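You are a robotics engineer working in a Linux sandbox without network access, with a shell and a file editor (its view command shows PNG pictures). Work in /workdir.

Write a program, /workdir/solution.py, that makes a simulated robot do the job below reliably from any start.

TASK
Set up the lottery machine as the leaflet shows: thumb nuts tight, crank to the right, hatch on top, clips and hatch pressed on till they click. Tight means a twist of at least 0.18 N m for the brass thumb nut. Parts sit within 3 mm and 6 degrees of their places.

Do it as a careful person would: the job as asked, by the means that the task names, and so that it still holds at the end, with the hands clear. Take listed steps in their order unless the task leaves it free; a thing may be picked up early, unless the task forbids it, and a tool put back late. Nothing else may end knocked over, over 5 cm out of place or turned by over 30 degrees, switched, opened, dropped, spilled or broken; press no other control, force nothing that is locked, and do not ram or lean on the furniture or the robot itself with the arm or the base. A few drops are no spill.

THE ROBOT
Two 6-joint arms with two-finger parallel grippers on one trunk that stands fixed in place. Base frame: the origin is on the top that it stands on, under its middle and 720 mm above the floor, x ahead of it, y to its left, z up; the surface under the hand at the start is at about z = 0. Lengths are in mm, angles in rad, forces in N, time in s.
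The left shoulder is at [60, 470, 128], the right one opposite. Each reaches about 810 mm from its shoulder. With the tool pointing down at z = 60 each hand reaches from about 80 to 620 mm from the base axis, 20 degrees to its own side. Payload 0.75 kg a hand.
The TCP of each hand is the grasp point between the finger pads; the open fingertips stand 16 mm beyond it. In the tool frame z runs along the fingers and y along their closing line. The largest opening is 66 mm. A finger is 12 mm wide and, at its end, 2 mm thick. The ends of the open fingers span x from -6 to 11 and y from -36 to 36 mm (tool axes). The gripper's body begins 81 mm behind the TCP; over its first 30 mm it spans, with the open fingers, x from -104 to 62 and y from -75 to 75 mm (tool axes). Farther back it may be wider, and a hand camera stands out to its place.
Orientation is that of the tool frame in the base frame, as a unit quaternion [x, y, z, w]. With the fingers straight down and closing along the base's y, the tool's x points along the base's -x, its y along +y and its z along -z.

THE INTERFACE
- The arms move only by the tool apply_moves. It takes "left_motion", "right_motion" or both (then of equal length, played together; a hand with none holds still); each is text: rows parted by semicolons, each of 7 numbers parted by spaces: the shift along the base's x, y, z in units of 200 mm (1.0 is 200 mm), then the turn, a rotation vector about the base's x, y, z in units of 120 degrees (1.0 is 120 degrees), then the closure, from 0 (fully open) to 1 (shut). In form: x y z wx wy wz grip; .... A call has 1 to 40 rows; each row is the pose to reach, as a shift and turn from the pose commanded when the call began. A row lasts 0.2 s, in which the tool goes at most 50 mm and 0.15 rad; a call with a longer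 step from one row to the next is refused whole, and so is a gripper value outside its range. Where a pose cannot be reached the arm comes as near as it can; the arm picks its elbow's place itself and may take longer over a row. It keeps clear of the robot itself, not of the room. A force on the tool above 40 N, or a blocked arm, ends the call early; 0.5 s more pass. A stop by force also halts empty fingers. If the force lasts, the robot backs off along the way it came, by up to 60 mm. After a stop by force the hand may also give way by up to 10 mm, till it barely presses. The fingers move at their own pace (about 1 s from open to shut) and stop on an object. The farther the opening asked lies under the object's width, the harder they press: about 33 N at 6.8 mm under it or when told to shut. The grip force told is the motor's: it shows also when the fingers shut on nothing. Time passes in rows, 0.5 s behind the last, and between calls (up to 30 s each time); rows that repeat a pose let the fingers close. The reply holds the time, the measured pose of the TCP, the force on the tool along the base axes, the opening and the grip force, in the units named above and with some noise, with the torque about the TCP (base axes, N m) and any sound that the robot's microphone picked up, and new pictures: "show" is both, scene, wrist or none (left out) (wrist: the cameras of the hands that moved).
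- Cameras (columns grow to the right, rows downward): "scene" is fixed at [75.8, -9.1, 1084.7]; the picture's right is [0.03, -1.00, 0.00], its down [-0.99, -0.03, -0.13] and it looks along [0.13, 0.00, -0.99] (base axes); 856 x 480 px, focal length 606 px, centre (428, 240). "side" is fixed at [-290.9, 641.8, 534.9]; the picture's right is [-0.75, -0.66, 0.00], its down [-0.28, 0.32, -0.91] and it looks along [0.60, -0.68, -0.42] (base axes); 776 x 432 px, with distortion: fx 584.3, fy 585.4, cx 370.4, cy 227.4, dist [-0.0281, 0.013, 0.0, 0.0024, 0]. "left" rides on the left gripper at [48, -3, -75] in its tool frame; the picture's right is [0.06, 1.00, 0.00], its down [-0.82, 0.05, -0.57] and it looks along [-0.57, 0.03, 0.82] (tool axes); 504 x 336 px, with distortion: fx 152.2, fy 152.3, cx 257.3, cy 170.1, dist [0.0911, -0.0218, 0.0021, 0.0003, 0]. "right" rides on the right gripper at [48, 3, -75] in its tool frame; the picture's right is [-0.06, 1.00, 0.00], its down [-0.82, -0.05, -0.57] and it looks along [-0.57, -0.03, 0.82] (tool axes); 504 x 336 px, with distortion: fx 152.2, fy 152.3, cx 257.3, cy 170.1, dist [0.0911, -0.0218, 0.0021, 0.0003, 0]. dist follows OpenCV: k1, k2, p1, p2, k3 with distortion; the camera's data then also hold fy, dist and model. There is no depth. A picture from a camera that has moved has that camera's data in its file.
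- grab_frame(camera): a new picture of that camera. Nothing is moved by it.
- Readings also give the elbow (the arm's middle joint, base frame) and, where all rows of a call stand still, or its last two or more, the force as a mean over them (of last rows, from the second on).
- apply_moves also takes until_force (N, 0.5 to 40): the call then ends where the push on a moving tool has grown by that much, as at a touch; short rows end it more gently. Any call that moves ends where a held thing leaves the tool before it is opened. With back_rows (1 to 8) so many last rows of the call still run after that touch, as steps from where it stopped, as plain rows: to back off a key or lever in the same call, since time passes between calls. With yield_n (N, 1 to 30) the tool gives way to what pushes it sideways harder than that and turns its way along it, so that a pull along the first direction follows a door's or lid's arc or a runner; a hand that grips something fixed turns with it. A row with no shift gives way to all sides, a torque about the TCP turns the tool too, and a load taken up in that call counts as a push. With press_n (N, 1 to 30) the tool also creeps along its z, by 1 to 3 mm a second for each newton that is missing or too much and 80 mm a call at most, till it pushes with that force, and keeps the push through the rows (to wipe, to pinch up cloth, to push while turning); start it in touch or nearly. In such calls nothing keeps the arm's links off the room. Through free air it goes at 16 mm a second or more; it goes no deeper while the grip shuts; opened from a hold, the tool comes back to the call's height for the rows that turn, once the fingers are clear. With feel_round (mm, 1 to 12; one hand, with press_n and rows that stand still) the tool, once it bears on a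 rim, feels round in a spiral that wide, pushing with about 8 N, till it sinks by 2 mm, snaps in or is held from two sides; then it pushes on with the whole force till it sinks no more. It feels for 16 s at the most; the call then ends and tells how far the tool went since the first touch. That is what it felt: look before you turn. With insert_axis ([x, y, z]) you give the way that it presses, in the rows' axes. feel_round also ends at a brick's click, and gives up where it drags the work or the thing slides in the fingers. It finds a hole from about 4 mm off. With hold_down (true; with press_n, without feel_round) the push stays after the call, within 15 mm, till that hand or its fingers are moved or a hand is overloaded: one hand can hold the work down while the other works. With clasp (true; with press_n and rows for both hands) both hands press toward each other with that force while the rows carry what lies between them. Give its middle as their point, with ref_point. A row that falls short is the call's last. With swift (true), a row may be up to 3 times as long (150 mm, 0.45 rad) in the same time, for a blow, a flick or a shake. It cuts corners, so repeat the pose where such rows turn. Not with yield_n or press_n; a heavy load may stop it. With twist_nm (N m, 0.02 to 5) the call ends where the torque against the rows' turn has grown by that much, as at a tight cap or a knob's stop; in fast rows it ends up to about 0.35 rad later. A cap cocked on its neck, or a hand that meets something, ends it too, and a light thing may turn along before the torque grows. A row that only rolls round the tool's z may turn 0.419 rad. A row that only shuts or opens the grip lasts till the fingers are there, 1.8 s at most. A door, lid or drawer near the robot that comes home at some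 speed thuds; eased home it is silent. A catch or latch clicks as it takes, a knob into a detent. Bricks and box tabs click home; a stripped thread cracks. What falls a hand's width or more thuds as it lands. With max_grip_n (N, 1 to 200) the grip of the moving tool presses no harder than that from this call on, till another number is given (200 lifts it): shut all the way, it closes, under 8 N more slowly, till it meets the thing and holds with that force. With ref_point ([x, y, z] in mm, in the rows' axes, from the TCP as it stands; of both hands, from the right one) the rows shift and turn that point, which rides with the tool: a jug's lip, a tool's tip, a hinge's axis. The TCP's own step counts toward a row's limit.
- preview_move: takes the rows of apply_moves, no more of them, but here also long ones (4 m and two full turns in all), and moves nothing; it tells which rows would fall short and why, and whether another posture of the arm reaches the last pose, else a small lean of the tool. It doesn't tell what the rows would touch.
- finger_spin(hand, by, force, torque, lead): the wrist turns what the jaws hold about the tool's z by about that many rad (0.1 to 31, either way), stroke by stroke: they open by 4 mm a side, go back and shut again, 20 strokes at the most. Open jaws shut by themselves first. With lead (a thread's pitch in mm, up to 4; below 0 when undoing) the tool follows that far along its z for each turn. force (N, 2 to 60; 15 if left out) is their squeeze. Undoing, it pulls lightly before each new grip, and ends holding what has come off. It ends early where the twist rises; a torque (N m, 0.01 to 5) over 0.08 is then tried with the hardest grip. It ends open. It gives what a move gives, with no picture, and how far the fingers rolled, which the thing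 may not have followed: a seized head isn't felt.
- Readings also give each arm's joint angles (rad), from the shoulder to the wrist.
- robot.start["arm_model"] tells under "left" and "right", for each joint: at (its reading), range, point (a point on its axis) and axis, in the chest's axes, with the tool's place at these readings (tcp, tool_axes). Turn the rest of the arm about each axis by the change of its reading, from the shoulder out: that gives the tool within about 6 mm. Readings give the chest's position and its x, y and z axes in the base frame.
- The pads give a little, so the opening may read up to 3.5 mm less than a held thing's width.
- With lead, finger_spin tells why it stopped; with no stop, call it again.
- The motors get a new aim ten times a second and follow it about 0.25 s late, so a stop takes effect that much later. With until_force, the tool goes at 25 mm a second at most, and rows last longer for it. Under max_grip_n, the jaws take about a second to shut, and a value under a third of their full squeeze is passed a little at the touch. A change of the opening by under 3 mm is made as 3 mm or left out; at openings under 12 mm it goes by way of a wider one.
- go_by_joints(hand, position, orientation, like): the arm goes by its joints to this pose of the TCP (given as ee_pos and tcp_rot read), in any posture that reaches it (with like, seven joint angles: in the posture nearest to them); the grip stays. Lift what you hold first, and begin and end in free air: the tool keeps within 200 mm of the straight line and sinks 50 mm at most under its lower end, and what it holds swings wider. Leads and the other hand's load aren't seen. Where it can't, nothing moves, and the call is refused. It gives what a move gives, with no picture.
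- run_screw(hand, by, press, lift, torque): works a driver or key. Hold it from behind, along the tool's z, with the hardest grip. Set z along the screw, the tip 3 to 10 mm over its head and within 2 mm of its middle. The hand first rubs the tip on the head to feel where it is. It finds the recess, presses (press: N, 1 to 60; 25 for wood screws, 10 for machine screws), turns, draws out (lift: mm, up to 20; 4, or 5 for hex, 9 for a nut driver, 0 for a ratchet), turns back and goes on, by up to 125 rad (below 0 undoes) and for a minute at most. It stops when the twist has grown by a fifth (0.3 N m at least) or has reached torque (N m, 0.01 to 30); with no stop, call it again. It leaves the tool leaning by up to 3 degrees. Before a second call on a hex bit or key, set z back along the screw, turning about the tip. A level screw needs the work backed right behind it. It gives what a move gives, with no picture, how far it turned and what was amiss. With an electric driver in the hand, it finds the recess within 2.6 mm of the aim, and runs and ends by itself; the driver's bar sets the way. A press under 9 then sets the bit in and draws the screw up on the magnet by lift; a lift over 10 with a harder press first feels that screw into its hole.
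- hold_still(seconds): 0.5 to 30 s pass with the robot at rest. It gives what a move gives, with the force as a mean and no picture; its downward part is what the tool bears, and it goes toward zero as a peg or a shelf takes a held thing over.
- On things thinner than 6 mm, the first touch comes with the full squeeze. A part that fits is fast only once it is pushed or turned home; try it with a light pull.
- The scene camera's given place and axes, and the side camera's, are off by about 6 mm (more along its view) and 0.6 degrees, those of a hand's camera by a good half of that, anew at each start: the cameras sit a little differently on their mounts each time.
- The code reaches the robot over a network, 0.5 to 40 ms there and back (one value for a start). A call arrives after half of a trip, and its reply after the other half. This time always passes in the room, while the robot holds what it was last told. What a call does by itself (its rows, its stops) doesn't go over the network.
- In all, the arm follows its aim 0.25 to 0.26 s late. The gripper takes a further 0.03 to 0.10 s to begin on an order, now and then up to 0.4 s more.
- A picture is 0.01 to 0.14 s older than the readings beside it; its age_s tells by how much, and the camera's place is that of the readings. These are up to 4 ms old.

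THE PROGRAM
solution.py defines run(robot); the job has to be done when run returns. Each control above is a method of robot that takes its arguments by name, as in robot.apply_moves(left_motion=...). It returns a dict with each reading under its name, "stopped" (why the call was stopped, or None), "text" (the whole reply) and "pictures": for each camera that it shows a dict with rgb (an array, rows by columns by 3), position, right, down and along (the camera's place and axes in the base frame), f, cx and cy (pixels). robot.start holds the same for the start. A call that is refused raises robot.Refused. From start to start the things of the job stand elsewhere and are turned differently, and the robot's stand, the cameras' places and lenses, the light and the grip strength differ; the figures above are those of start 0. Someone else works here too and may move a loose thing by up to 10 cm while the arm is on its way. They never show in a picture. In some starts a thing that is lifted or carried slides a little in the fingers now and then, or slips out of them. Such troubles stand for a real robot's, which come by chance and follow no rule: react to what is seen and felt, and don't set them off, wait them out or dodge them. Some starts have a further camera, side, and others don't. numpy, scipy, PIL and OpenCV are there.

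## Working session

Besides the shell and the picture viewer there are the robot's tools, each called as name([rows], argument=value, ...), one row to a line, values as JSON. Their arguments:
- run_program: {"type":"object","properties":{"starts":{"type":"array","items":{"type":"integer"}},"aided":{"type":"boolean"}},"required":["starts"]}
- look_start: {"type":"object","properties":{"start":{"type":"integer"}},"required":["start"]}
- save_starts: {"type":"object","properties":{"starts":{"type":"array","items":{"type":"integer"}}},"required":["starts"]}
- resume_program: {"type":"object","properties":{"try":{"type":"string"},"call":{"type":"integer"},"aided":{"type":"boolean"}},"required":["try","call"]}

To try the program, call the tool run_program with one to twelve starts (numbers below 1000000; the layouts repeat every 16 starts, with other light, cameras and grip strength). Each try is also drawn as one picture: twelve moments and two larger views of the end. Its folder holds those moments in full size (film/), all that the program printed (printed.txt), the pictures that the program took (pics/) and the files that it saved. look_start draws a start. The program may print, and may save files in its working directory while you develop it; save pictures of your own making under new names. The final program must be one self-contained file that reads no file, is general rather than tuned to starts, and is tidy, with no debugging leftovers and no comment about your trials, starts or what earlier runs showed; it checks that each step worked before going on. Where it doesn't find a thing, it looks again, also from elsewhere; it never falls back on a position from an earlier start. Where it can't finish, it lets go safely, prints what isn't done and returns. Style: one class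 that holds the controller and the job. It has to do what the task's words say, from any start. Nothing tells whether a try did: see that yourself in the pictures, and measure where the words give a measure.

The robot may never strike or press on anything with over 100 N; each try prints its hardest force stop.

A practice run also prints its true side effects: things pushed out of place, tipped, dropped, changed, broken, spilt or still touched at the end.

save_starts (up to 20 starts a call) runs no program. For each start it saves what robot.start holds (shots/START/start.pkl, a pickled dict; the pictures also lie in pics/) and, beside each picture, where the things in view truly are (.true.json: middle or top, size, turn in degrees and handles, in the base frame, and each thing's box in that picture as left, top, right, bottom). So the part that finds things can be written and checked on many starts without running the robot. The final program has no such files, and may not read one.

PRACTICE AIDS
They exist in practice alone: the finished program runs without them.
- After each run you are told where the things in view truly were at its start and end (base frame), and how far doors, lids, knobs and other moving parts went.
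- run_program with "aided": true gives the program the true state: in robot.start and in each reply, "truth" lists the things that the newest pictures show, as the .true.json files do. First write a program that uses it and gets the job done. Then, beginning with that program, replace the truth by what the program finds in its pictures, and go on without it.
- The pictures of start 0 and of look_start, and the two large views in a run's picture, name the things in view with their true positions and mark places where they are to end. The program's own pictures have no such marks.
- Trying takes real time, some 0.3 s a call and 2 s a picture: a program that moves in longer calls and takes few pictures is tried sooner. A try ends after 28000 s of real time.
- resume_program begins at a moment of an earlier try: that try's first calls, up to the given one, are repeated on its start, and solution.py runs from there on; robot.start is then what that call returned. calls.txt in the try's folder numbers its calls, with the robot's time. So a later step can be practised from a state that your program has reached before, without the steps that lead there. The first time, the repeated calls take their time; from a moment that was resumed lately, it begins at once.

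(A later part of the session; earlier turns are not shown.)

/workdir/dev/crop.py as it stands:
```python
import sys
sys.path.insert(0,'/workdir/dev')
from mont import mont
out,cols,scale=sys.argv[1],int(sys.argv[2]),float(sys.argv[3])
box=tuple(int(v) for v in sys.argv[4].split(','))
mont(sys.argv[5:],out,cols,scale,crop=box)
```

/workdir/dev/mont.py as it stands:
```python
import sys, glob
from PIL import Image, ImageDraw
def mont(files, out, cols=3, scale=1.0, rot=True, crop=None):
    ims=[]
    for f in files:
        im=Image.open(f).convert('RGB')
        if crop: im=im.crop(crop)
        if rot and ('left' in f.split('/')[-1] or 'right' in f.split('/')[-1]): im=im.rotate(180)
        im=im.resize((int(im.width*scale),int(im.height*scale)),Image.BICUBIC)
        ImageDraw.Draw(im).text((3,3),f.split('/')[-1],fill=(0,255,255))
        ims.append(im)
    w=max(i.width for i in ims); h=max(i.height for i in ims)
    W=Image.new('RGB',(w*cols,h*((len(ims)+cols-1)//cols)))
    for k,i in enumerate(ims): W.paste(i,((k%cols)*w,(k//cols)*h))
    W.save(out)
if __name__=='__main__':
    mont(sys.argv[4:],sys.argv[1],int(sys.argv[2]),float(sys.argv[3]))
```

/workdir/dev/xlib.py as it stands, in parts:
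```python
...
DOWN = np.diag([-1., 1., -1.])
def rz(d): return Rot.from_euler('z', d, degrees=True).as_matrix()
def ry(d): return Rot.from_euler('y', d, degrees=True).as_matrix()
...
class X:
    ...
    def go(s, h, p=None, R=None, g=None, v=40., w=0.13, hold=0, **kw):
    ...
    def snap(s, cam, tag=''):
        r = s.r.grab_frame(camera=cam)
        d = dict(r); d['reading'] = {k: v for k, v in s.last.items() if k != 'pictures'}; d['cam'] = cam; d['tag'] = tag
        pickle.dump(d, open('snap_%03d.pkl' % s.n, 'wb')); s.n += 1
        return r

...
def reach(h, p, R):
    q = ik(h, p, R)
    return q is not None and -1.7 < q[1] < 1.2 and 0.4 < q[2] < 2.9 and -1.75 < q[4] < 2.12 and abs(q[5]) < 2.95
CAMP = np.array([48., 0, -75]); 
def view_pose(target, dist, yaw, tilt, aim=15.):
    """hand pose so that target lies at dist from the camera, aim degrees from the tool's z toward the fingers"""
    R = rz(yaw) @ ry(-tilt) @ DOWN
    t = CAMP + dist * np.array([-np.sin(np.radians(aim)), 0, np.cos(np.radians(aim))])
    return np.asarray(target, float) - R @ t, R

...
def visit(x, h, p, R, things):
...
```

View /workdir/tmp/m.png

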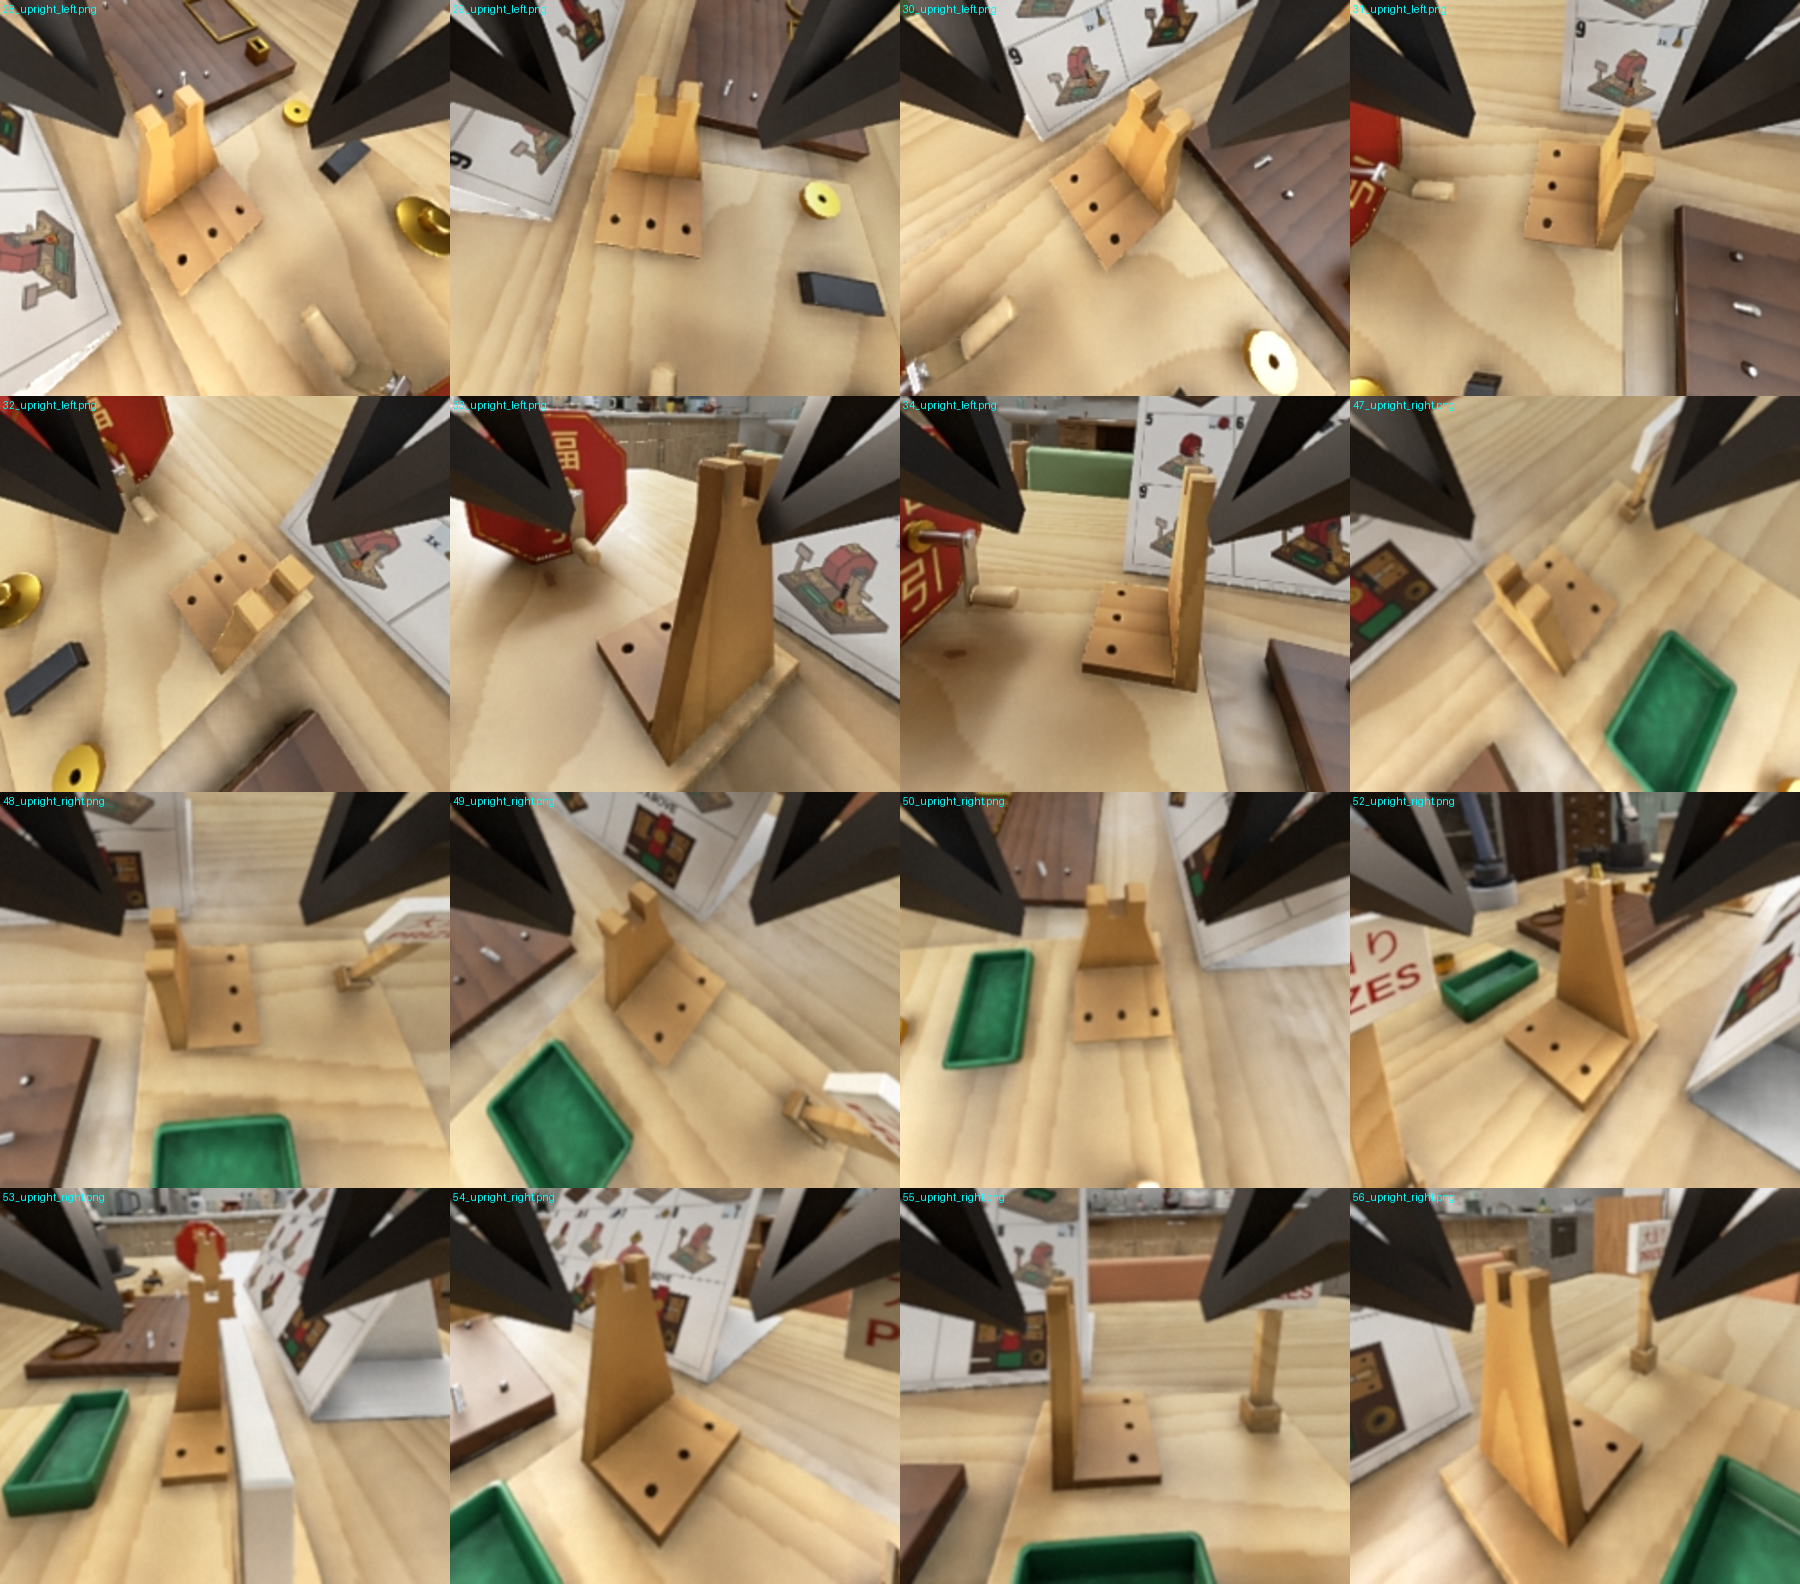

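View /workdir/tmp/m2.png

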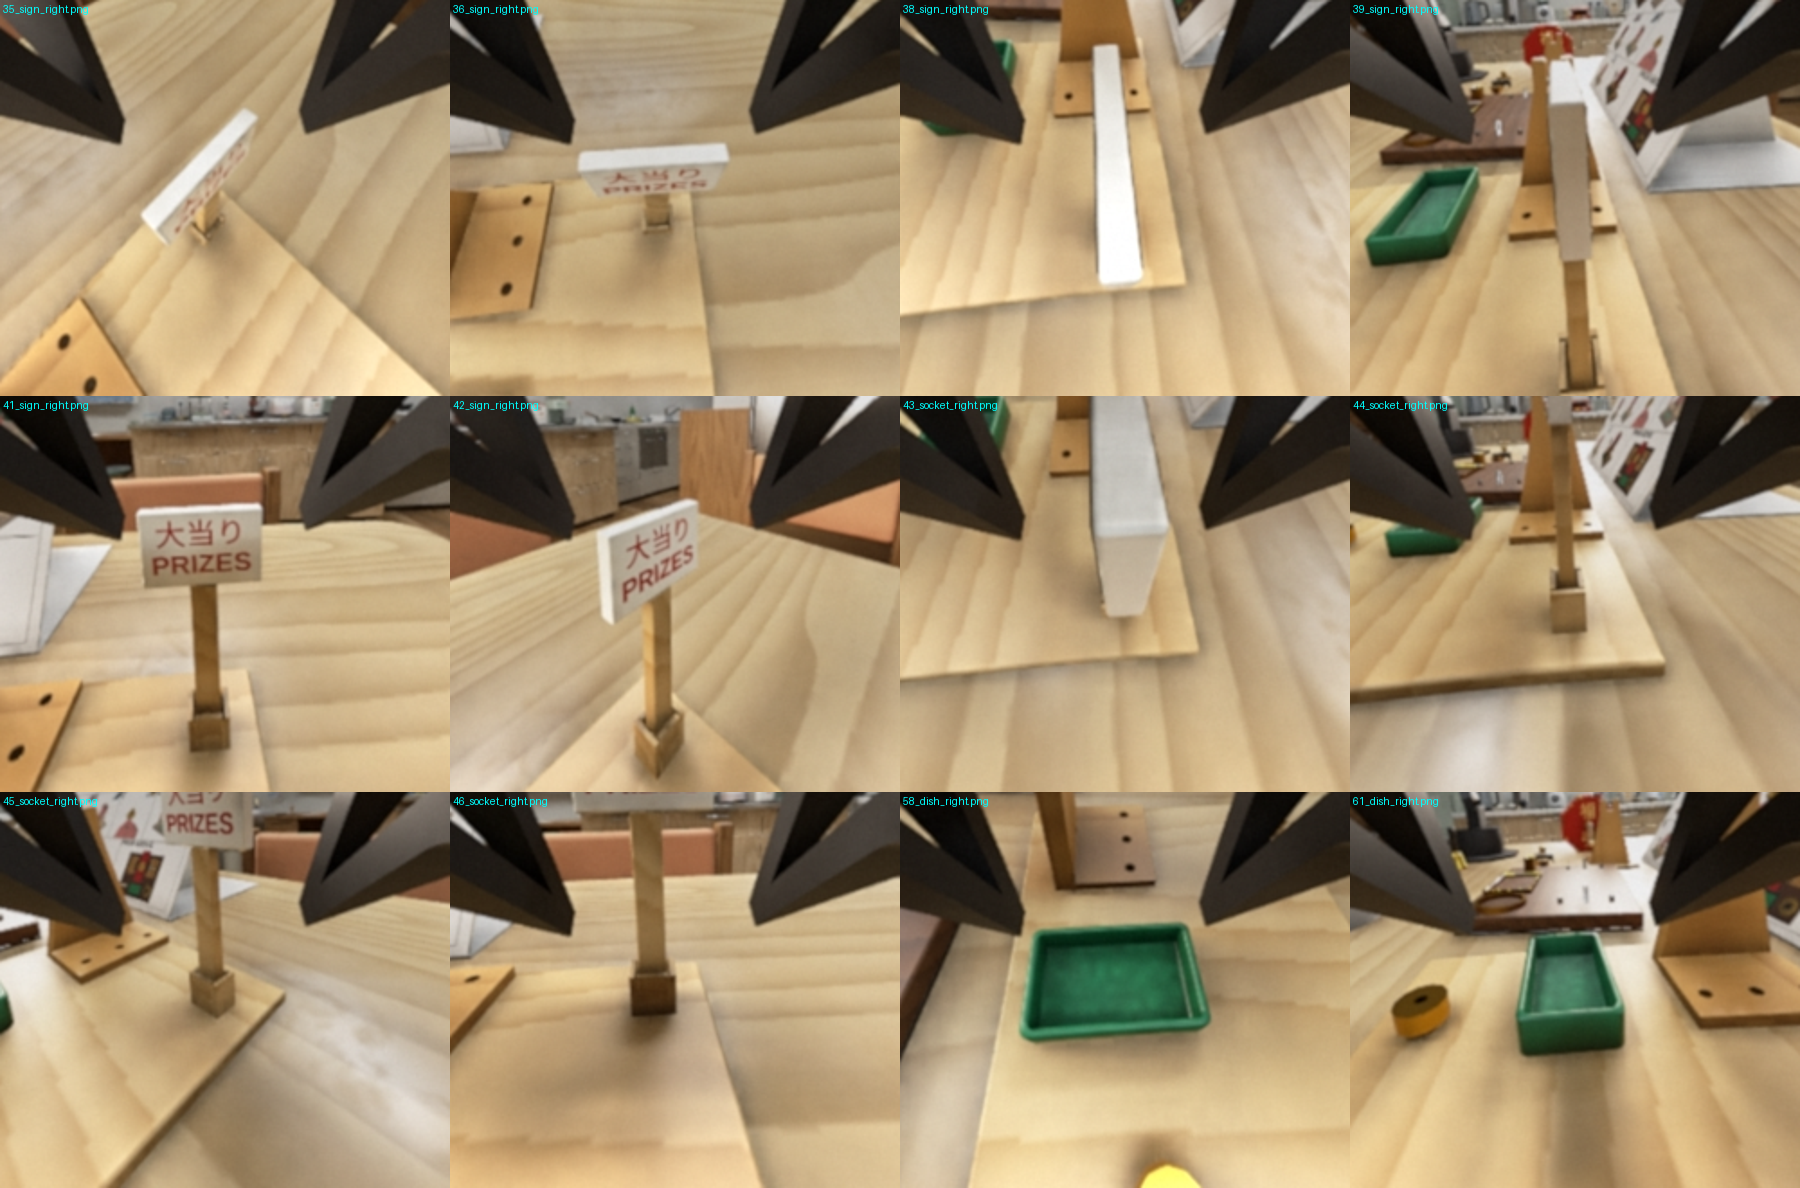

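```bash
cd /workdir; sed -i 's/-1.75 < q\[4\] < 2.12/0.45 < q[4] < 2.12/' dev/xlib.py; cat > dev/e3.py <<'EOF'
def run(robot):
    x = X(robot); T = robot.start['truth']
    x.go('right', [330, -480, 300], DOWN)
    def tour(h, name, target, dists, yaws, tilts, aim=15):
        for tilt in tilts:
            for yaw in yaws:
                for d in dists:
                    p, R = view_pose(target, d, yaw, tilt, aim)
                    if visit(x, h, p, R, T):
                        x.snap(h, name); break
            yaws = yaws[::-1]
    D = (100, 115, 130, 150, 180, 220)
    tour('left', 'plinth', [300, -50, 20], (160, 190, 220), [0, -45, -90, -135], [0, 30])
    tour('left', 'studL', [335, 40, 30], D, [-90, -45, 0], [0, 45])
    tour('left', 'socket', [240, 35, 30], D, [-135, -90, -45, 0], [0, 45])
    tour('left', 'frame', [240, -50, 20], D, [-90, -45, 0], [0, 45])
    tour('left', 'ring', [240, -130, 20], D, [-90, -45, 0], [0, 45])
    tour('left', 'bell', [188, 321, 50], D, [-135, -90, -45, 0], [0, 45])
    x.go('left', [x.cmd['left'][0][0], x.cmd['left'][0][1], 280])
    # the right gripper as seen by the left camera
    x.go('left', [250, 130, 260], rz(-90) @ DOWN)
    x.go('left', [250, 130, 260], rz(-90) @ ry(-65) @ DOWN)
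    for yaw in (0, 45, 90, 135, 180):
        x.go('right', [250, -30, 200], rz(yaw) @ DOWN, hold=1); x.snap('left', 'grip'); x.snap('side', 'grip'); x.snap('scene', 'grip')
    for yaw in (180, 135, 90, 45, 0):
        x.go('right', [250, -30, 270], rz(yaw) @ DOWN, g=1, hold=1); x.snap('left', 'grip')
EOF
cat dev/xlib.py dev/e3.py > solution.py; python3 dev/mont.py tmp/m.png 4 0.9 shots/{16,12,5}/pics/000_{left,right}.png 2>/dev/null; echo
```

```text
(no output)
```

run_program(starts=[12], aided=true)

```text
start 12: the program ran to its end; ended at 91 s after 86 calls; force stops 0; side effects: none; picture: runs/005_start12/film.png
truly, at the start (base frame, mm): lottery plinth middle [300.0, -50.0, 23.0], turned -90.0 degrees; drum upright middle [380.0, 138.0, 71.0], turned 90.0 degrees; drum upright middle [380.0, -278.0, 71.0], turned -90.0 degrees; red lottery drum middle [362.0, 299.0, 78.0], turned -90.0 degrees; green ball dish middle [297.0, -227.0, 19.0], turned -93.0 degrees; prize sign middle [385.0, -400.0, 78.0], turned -90.0 degrees; brass hand bell middle [188.0, 321.0, 52.0], turned 17.0 degrees; brass thumb nut middle [245.0, 120.0, 17.0], turned -90.0 degrees; black axle clip middle [245.0, 180.0, 18.0], turned -90.0 degrees; brass thumb nut middle [190.0, -279.0, 17.0], turned 24.0 degrees; black axle clip middle [200.0, -385.0, 18.0], turned -90.0 degrees; gold drum hatch middle [230.0, 242.0, 22.0], turned -141.0 degrees; large lottery parts board middle [320.0, 255.0, 4.0], turned -90.0 degrees; lottery machine leaflet middle [565.0, -76.0, 133.0], turned -92.0 degrees; small lottery parts board middle [295.0, -325.0, 15.0], turned -90.0 degrees
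truly, at the end (base frame, mm): lottery plinth middle [300.0, -50.0, 23.0], turned -90.0 degrees; drum upright middle [380.0, 138.0, 71.0], turned 90.0 degrees; drum upright middle [380.0, -278.0, 71.0], turned -90.0 degrees; red lottery drum middle [362.0, 299.0, 78.0], turned -90.0 degrees; green ball dish middle [297.0, -227.0, 19.0], turned -93.0 degrees; prize sign middle [385.0, -400.0, 78.0], turned -90.0 degrees; brass hand bell middle [188.0, 321.0, 52.0], turned 17.0 degrees; brass thumb nut middle [245.0, 120.0, 17.0], turned -90.0 degrees; black axle clip middle [245.0, 180.0, 18.0], turned -90.0 degrees; brass thumb nut middle [190.0, -279.0, 17.0], turned 24.0 degrees; black axle clip middle [200.0, -385.0, 18.0], turned -90.0 degrees; gold drum hatch middle [230.0, 242.0, 22.0], turned -141.0 degrees; large lottery parts board middle [320.0, 255.0, 4.0], turned -90.0 degrees; lottery machine leaflet middle [565.0, -76.0, 133.0], turned -92.0 degrees; small lottery parts board middle [295.0, -325.0, 15.0], turned -90.0 degrees
, -3.0] w 66.1 None
left to [246.49 -56.49  89.89] err [ 0.11 -0.71 -5.69] [ 0.6   0.25 -0.03] F [1.5, -4.8, -0.8] w 66.1 None
left to [249.18 -50.    89.89] err [ -0.48  -0.9  -11.19] [ 1.6  -0.57 -0.23] F [6.4, -20.9, 0.8] w 66.1 None
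left to [240.    53.55 110.91] err [ 1.5  -0.75  0.09] [ 0.1   1.65 -0.25] F [4.2, -8.3, -1.6] w 66.1 None
left to [240.   -26.45 110.91] err [-0.7   4.55  1.89] [ 0.1   1.08 -0.36] F [-4.1, 9.4, -0.4] w 66.1 None
left to [187.   320.   148.87] err [-1.2  -5.7   9.73] [0.02 1.75 0.43] F [2.4, -5.8, 2.7] w 66.1 None
left to [188.   319.59 148.87] err [ 0.6  -2.49  8.13] [-0.65  1.13 -0.32] F [3.6, -4.5, 2.7] w 66.1 None
left to [189.   320.   148.87] err [ 1.6  -2.7   8.43] [-1.04  0.18 -0.03] F [3.4, -5.7, 2.2] w 66.1 None
left to [189.41 321.   148.87] err [ 1.69 -1.5   7.93] [-0.11 -0.57  0.23] F [3.2, -2.3, 0.1] w 66.1 None
left to [119.09 321.   120.91] err [ 1.31 -2.1  10.09] [-0.66 -0.54  0.1 ] F [1.3, -1.9, 3.1] w 66.1 None
left to [157.64 351.36 105.91] err [-16.74 -15.26  17.39] [-1.03 -0.15 21.53] F [-0.9, -5.1, 2.3] w 66.1 None
short
left to [188.   389.91 120.91] err [-46.9  -53.51   2.19] [-1.17  0.16 66.51] F [-1.3, -5.1, 2.3] w 66.1 None
short
left to [141.1 336.4 280. ] err [ 1.9 -1.9 -5.3] [ 0.7  -0.46 -0.68] F [-1.0, 3.0, -5.5] w 66.1 None
left to [250. 130. 260.] err [ -2.3   0.9 -10.1] [ 0.73  0.73 -0.32] F [-5.5, 7.5, -5.9] w 66.1 None
left to [250. 130. 260.] err [ 0.9 -3.6 -8.1] [ 1.01  0.17 -0.78] F [5.3, -5.2, 0.9] w 66.1 None
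right to [250. -30. 200.] err [ 0.9 -4.5 -1. ] [0.23 0.11 0.23] F [-4.2, -10.6, -2.5] w 66.1 None
right to [250. -30. 200.] err [-1.2 -3.1  0.1] [ 0.22  0.96 -0.48] F [-4.8, -10.3, -3.0] w 66.1 None
right to [250. -30. 200.] err [-2.  -2.7  0.8] [-0.73  1.7  -0.49] F [-6.2, -11.2, -4.4] w 66.1 None
right to [250. -30. 200.] err [-1.2 -2.4  0.9] [-1.57  1.89 -0.28] F [-4.2, -7.9, -2.9] w 66.1 None
right to [250. -30. 200.] err [ 0.9 -3.2  0.9] [-2.41  1.26 -0.8 ] F [-4.1, -10.4, -4.0] w 66.1 None
right to [250. -30. 270.] err [ 0.9 -0.3  0.8] [-2.64  1.26 -0.57] F [-6.1, -15.1, -8.1] w 0.0 None
right to [250. -30. 270.] err [-1.   2.7 -6.3] [-2.53  2.29  0.69] F [-1.7, -3.1, -6.0] w 0.0 None
right to [250. -30. 270.] err [-0.4  3.2 -7.1] [-1.05  2.03  0.65] F [7.2, 17.2, 7.9] w 0.0 None
right to [250. -30. 270.] err [ 0.6  2.5 -7.1] [-0.61  1.48  0.28] F [3.6, 8.2, 1.6] w 0.0 None
right to [250. -30. 270.] err [ 2.9  0.  -6.8] [-0.92  0.46  0.23] F [0.4, -3.7, -5.8] w 0.0 None
```

```bash
cd /workdir; cat > dev/dump.py <<'EOF'
import pickle,glob,sys,os
from PIL import Image
run,out=sys.argv[1],sys.argv[2]
os.makedirs(out,exist_ok=True)
for i,f in enumerate(sorted(glob.glob(run+'/snap_*.pkl'))):
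    d=pickle.load(open(f,'rb')); c=d['cam']; r=d['reading']
    Image.fromarray(d['pictures'][c]['rgb']).save(f'{out}/{i:02d}_{d["tag"]}_{c}.png')
    if len(sys.argv)>3 and c in('left','right'): print(i,c,d['tag'],r[c+'_ee_pos'],r[c+'_joint angles'],[v for k,v in r.items() if 'reach' in k or 'short' in k])
EOF
python3 dev/dump.py runs/005_start12 tmp/v5 1; ls tmp/v5; python3 dev/crop.py tmp/m.png 4 1.5 102,0,402,200 $(ls tmp/v5/*_left.png | grep -v grip | head -24)
```

```text
0 left plinth [325.6, -24.0, 81.5] [0.895, 0.766, 0.0, 0.972, 0.541, 1.403, -1.534] []
1 left plinth [301.1, -13.3, 81.1] [1.004, 0.44, 0.0, 1.538, 0.414, 0.778, -0.805] []
2 left plinth [276.8, -19.1, 87.4] [1.236, 0.394, 0.0, 1.59, -0.346, 0.716, 0.66] []
3 left plinth [266.0, -44.2, 88.2] [1.372, 0.682, 0.0, 1.101, -0.546, 1.309, 1.497] []
4 left studL [331.9, 28.2, 78.6] [1.012, 0.637, 0.0, 1.119, 0.016, 1.398, -0.56] []
5 left studL [332.6, 41.4, 113.2] [1.004, 0.586, 0.0, 1.091, 0.003, 1.494, 0.204] []
6 left studL [335.8, 41.4, 119.5] [1.002, 0.586, 0.0, 1.072, -0.009, 1.508, 0.997] []
7 left socket [230.9, 27.7, 71.9] [1.194, 0.494, 0.0, 1.389, 0.021, 1.288, -1.162] []
8 left socket [236.0, 24.6, 77.5] [1.189, 0.494, 0.0, 1.37, 0.014, 1.292, -0.398] []
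9 left socket [247.3, 27.4, 77.6] [1.171, 0.494, 0.0, 1.37, 0.0, 1.283, 0.374] []
10 left socket [251.3, 35.5, 72.9] [1.162, 0.489, 0.0, 1.396, -0.016, 1.278, 1.15] []
11 left socket [211.4, 67.5, 82.1] [1.403, 0.079, 0.0, 2.215, -1.21, 0.456, 1.635] []
12 left socket [221.6, 73.1, 82.7] [1.206, 0.023, 0.0, 2.288, -0.766, 0.068, 0.803] ["row 4 (row 4: the arm can't take that pose from this posture; short by 4.0 mm and 0.087 rad)"]
13 left frame [243.2, -57.7, 90.2] [1.23, 0.827, 0.0, 0.733, 0.019, 1.593, -0.335] []
14 left frame [246.6, -57.2, 84.2] [1.23, 0.831, 0.0, 0.749, 0.002, 1.574, 0.445] []
15 left frame [248.7, -50.9, 78.7] [1.23, 0.813, 0.0, 0.798, -0.017, 1.553, 1.227] []
16 left frame [241.5, 52.8, 111.0] [0.977, 0.087, 0.0, 2.082, 1.005, 0.511, -1.375] []
17 left ring [239.3, -21.9, 112.8] [1.091, 0.26, 0.0, 1.826, 0.831, 0.482, -1.119] []
18 left bell [185.8, 314.3, 158.6] [0.869, -0.494, 0.0, 2.272, 0.023, 1.381, -1.487] []
19 left bell [188.6, 317.1, 157.0] [0.85, -0.504, 0.0, 2.285, 0.023, 1.365, -0.733] []
20 left bell [190.6, 317.3, 157.3] [0.85, -0.51, 0.0, 2.29, 0.014, 1.353, 0.061] []
21 left bell [191.1, 319.5, 156.8] [0.86, -0.513, 0.0, 2.292, -0.005, 1.356, 0.864] []
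22 left bell [120.4, 318.9, 131.0] [2.072, -0.494, 0.0, 2.585, -0.682, 1.513, 2.283] []
23 left bell [140.9, 336.1, 123.3] [2.15, -0.871, 0.0, 2.796, -0.794, 1.433, 1.95] ["row 5 (row 5: the arm would meet the robot's body; short by 9.0 mm and 0.14 rad)"]
24 left bell [141.1, 336.4, 123.1] [2.15, -0.873, 0.0, 2.798, -0.794, 1.433, 1.95] ["row 1 (row 1: the arm would meet the robot's body; short by 8.0 mm and 0.122 rad)"]
25 left grip [250.5, 126.5, 252.3] [0.703, -0.3, 0.0, 2.189, 1.246, 0.824, -1.588] []
28 left grip [250.5, 126.7, 252.1] [0.703, -0.302, 0.0, 2.189, 1.248, 0.824, -1.588] []
31 left grip [250.5, 126.8, 252.0] [0.702, -0.302, 0.0, 2.19, 1.248, 0.824, -1.588] []
34 left grip [250.6, 126.8, 252.1] [0.702, -0.302, 0.0, 2.19, 1.248, 0.824, -1.588] []
37 left grip [250.6, 126.9, 252.1] [0.702, -0.304, 0.0, 2.19, 1.248, 0.824, -1.588] []
40 left grip [250.6, 127.0, 252.0] [0.702, -0.304, 0.0, 2.192, 1.248, 0.824, -1.588] []
41 left grip [250.6, 127.1, 252.0] [0.702, -0.304, 0.0, 2.192, 1.248, 0.824, -1.588] []
42 left grip [250.6, 127.2, 252.0] [0.702, -0.304, 0.0, 2.192, 1.248, 0.824, -1.588] []
43 left grip [250.6, 127.3, 252.0] [0.702, -0.304, 0.0, 2.192, 1.248, 0.824, -1.588] []
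44 left grip [250.4, 127.5, 251.8] [0.702, -0.304, 0.0, 2.192, 1.248, 0.824, -1.588] []
00_plinth_left.png
01_plinth_left.png
02_plinth_left.png
03_plinth_left.png
04_studL_left.png
05_studL_left.png
06_studL_left.png
07_socket_left.png
08_socket_left.png
09_socket_left.png
10_socket_left.png
11_socket_left.png
12_socket_left.png
13_frame_left.png
14_frame_left.png
15_frame_left.png
16_frame_left.png
17_ring_left.png
18_bell_left.png
19_bell_left.png
20_bell_left.png
21_bell_left.png
22_bell_left.png
23_bell_left.png
24_bell_left.png
25_grip_left.png
26_grip_side.png
27_grip_scene.png
28_grip_left.png
29_grip_side.png
30_grip_scene.png
31_grip_left.png
32_grip_side.png
33_grip_scene.png
34_grip_left.png
35_grip_side.png
36_grip_scene.png
37_grip_left.png
38_grip_side.png
39_grip_scene.png
40_grip_left.png
41_grip_left.png
42_grip_left.png
43_grip_left.png
44_grip_left.png
```

View /workdir/tmp/m.png

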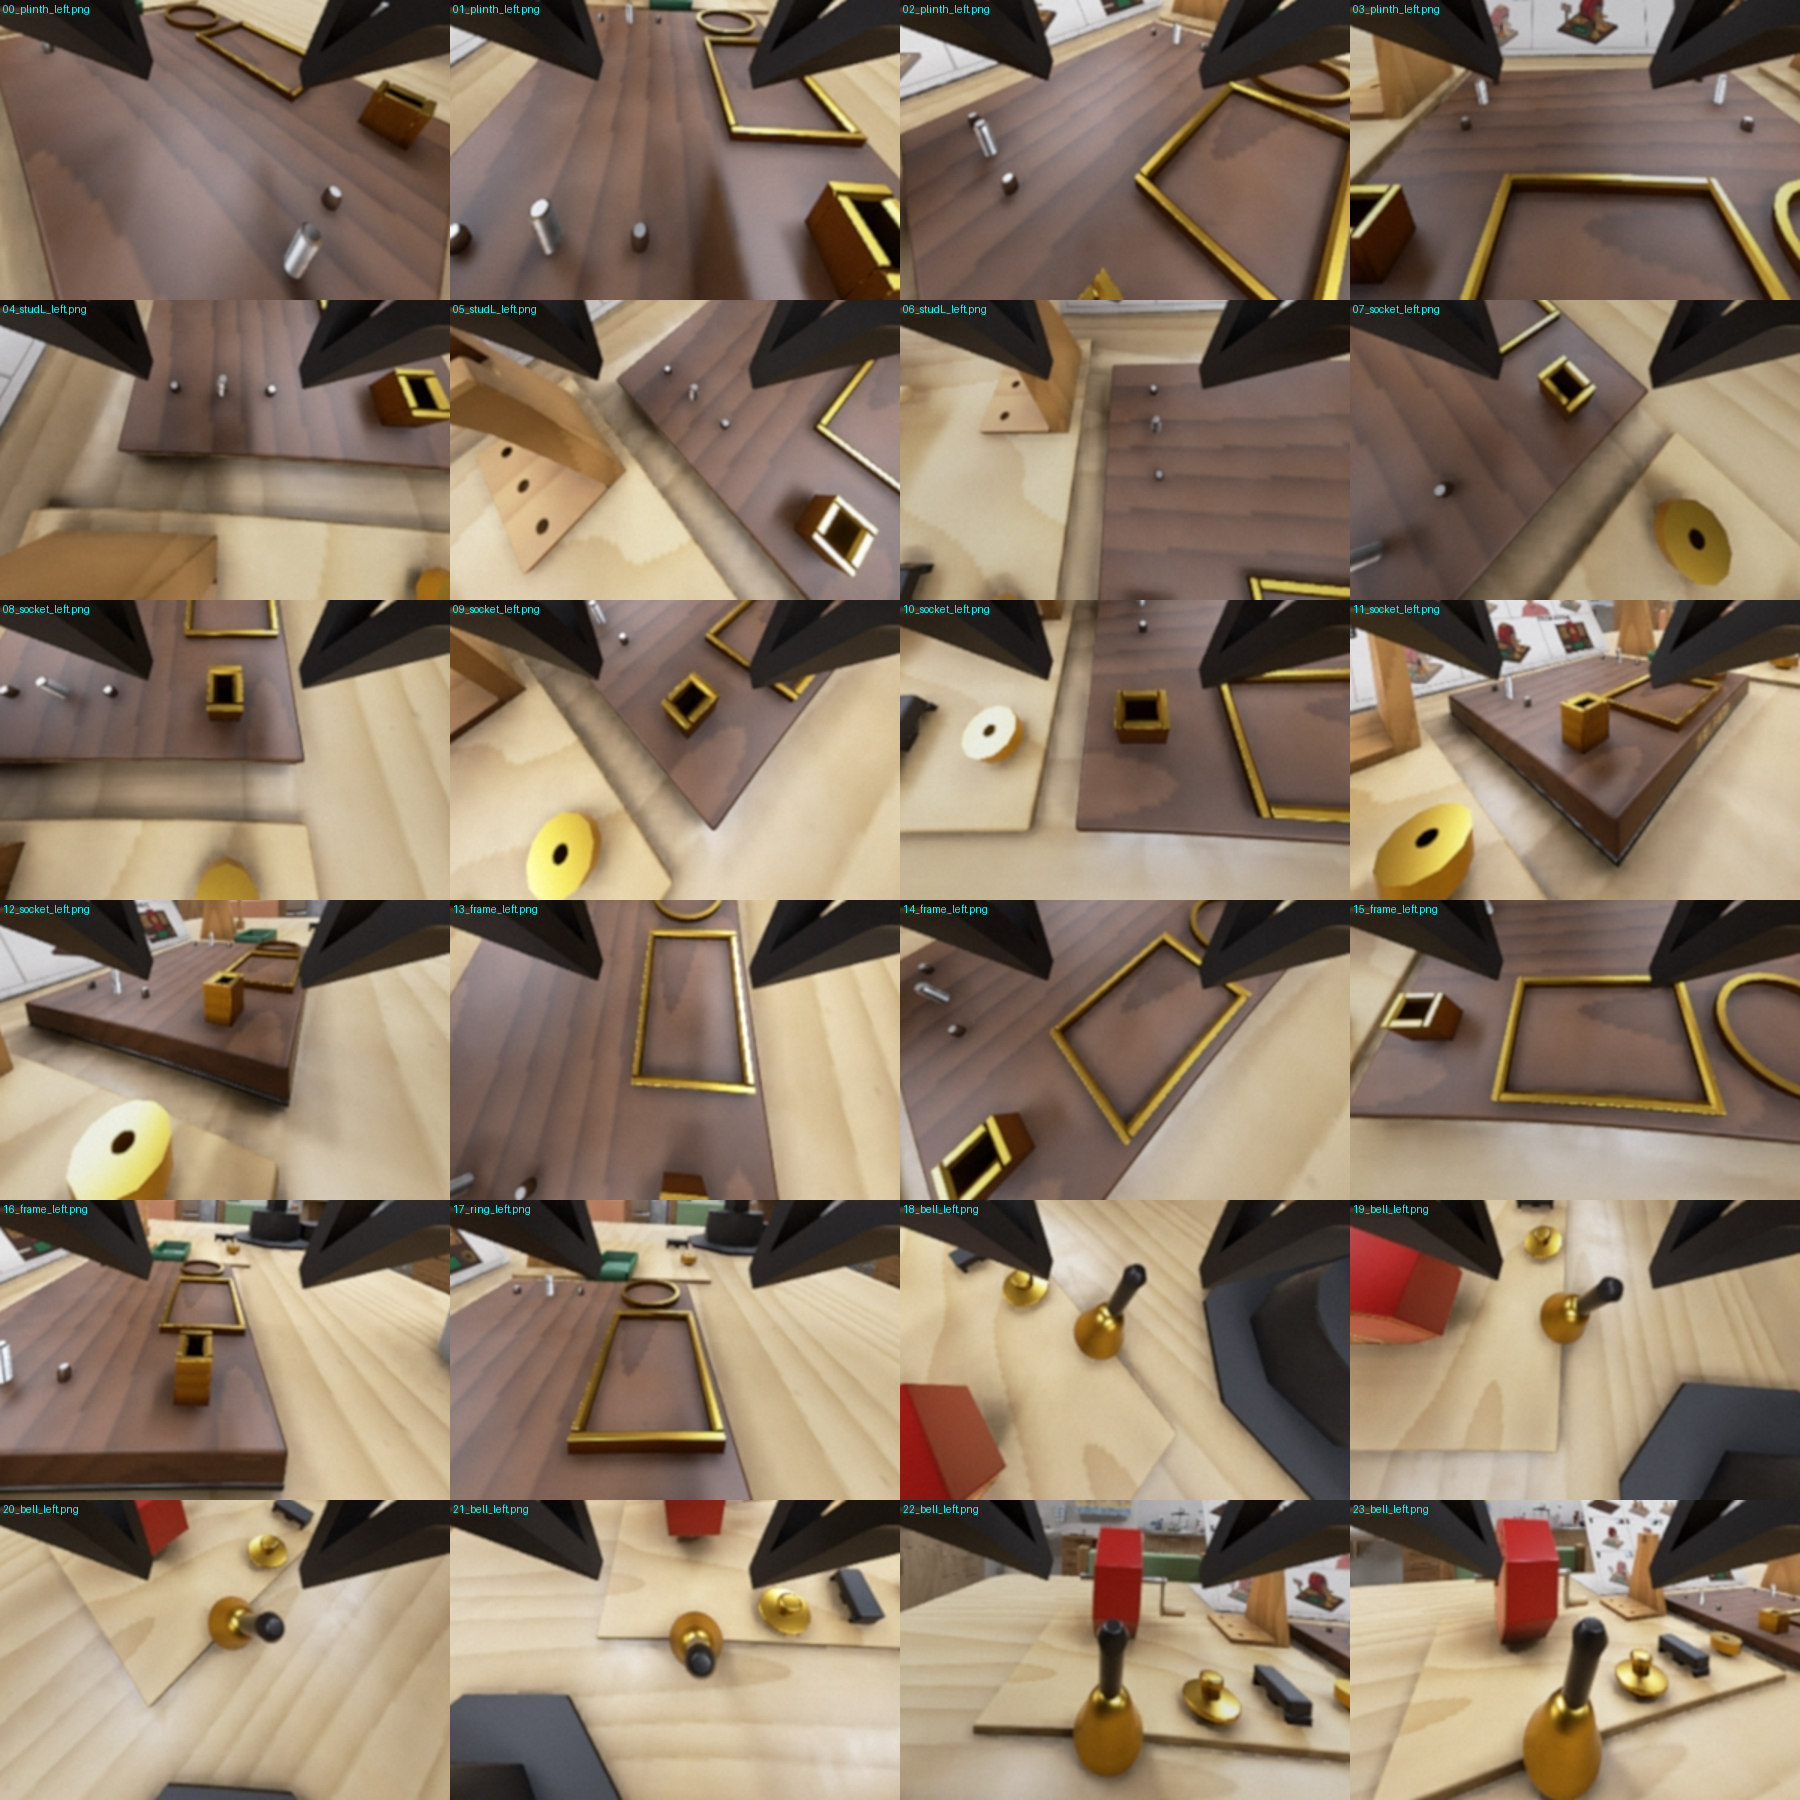

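```bash
cd /workdir; python3 dev/mont.py tmp/m.png 3 1.2 tmp/v5/{25,28,31,34,37,40,41,42,44}_grip_left.png;  python3 - <<'EOF'
from PIL import Image
W=Image.new('RGB',(1800,1200))
for k,n in enumerate((26,29,32,35,38)):
    W.paste(Image.open(f'/workdir/tmp/v5/{n}_grip_side.png').crop((280,0,480,200)).resize((600,600),Image.BICUBIC),((k%3)*600,(k//3)*600))
W.save('/workdir/tmp/m2.png')
EOF
```

```text
(no output)
```

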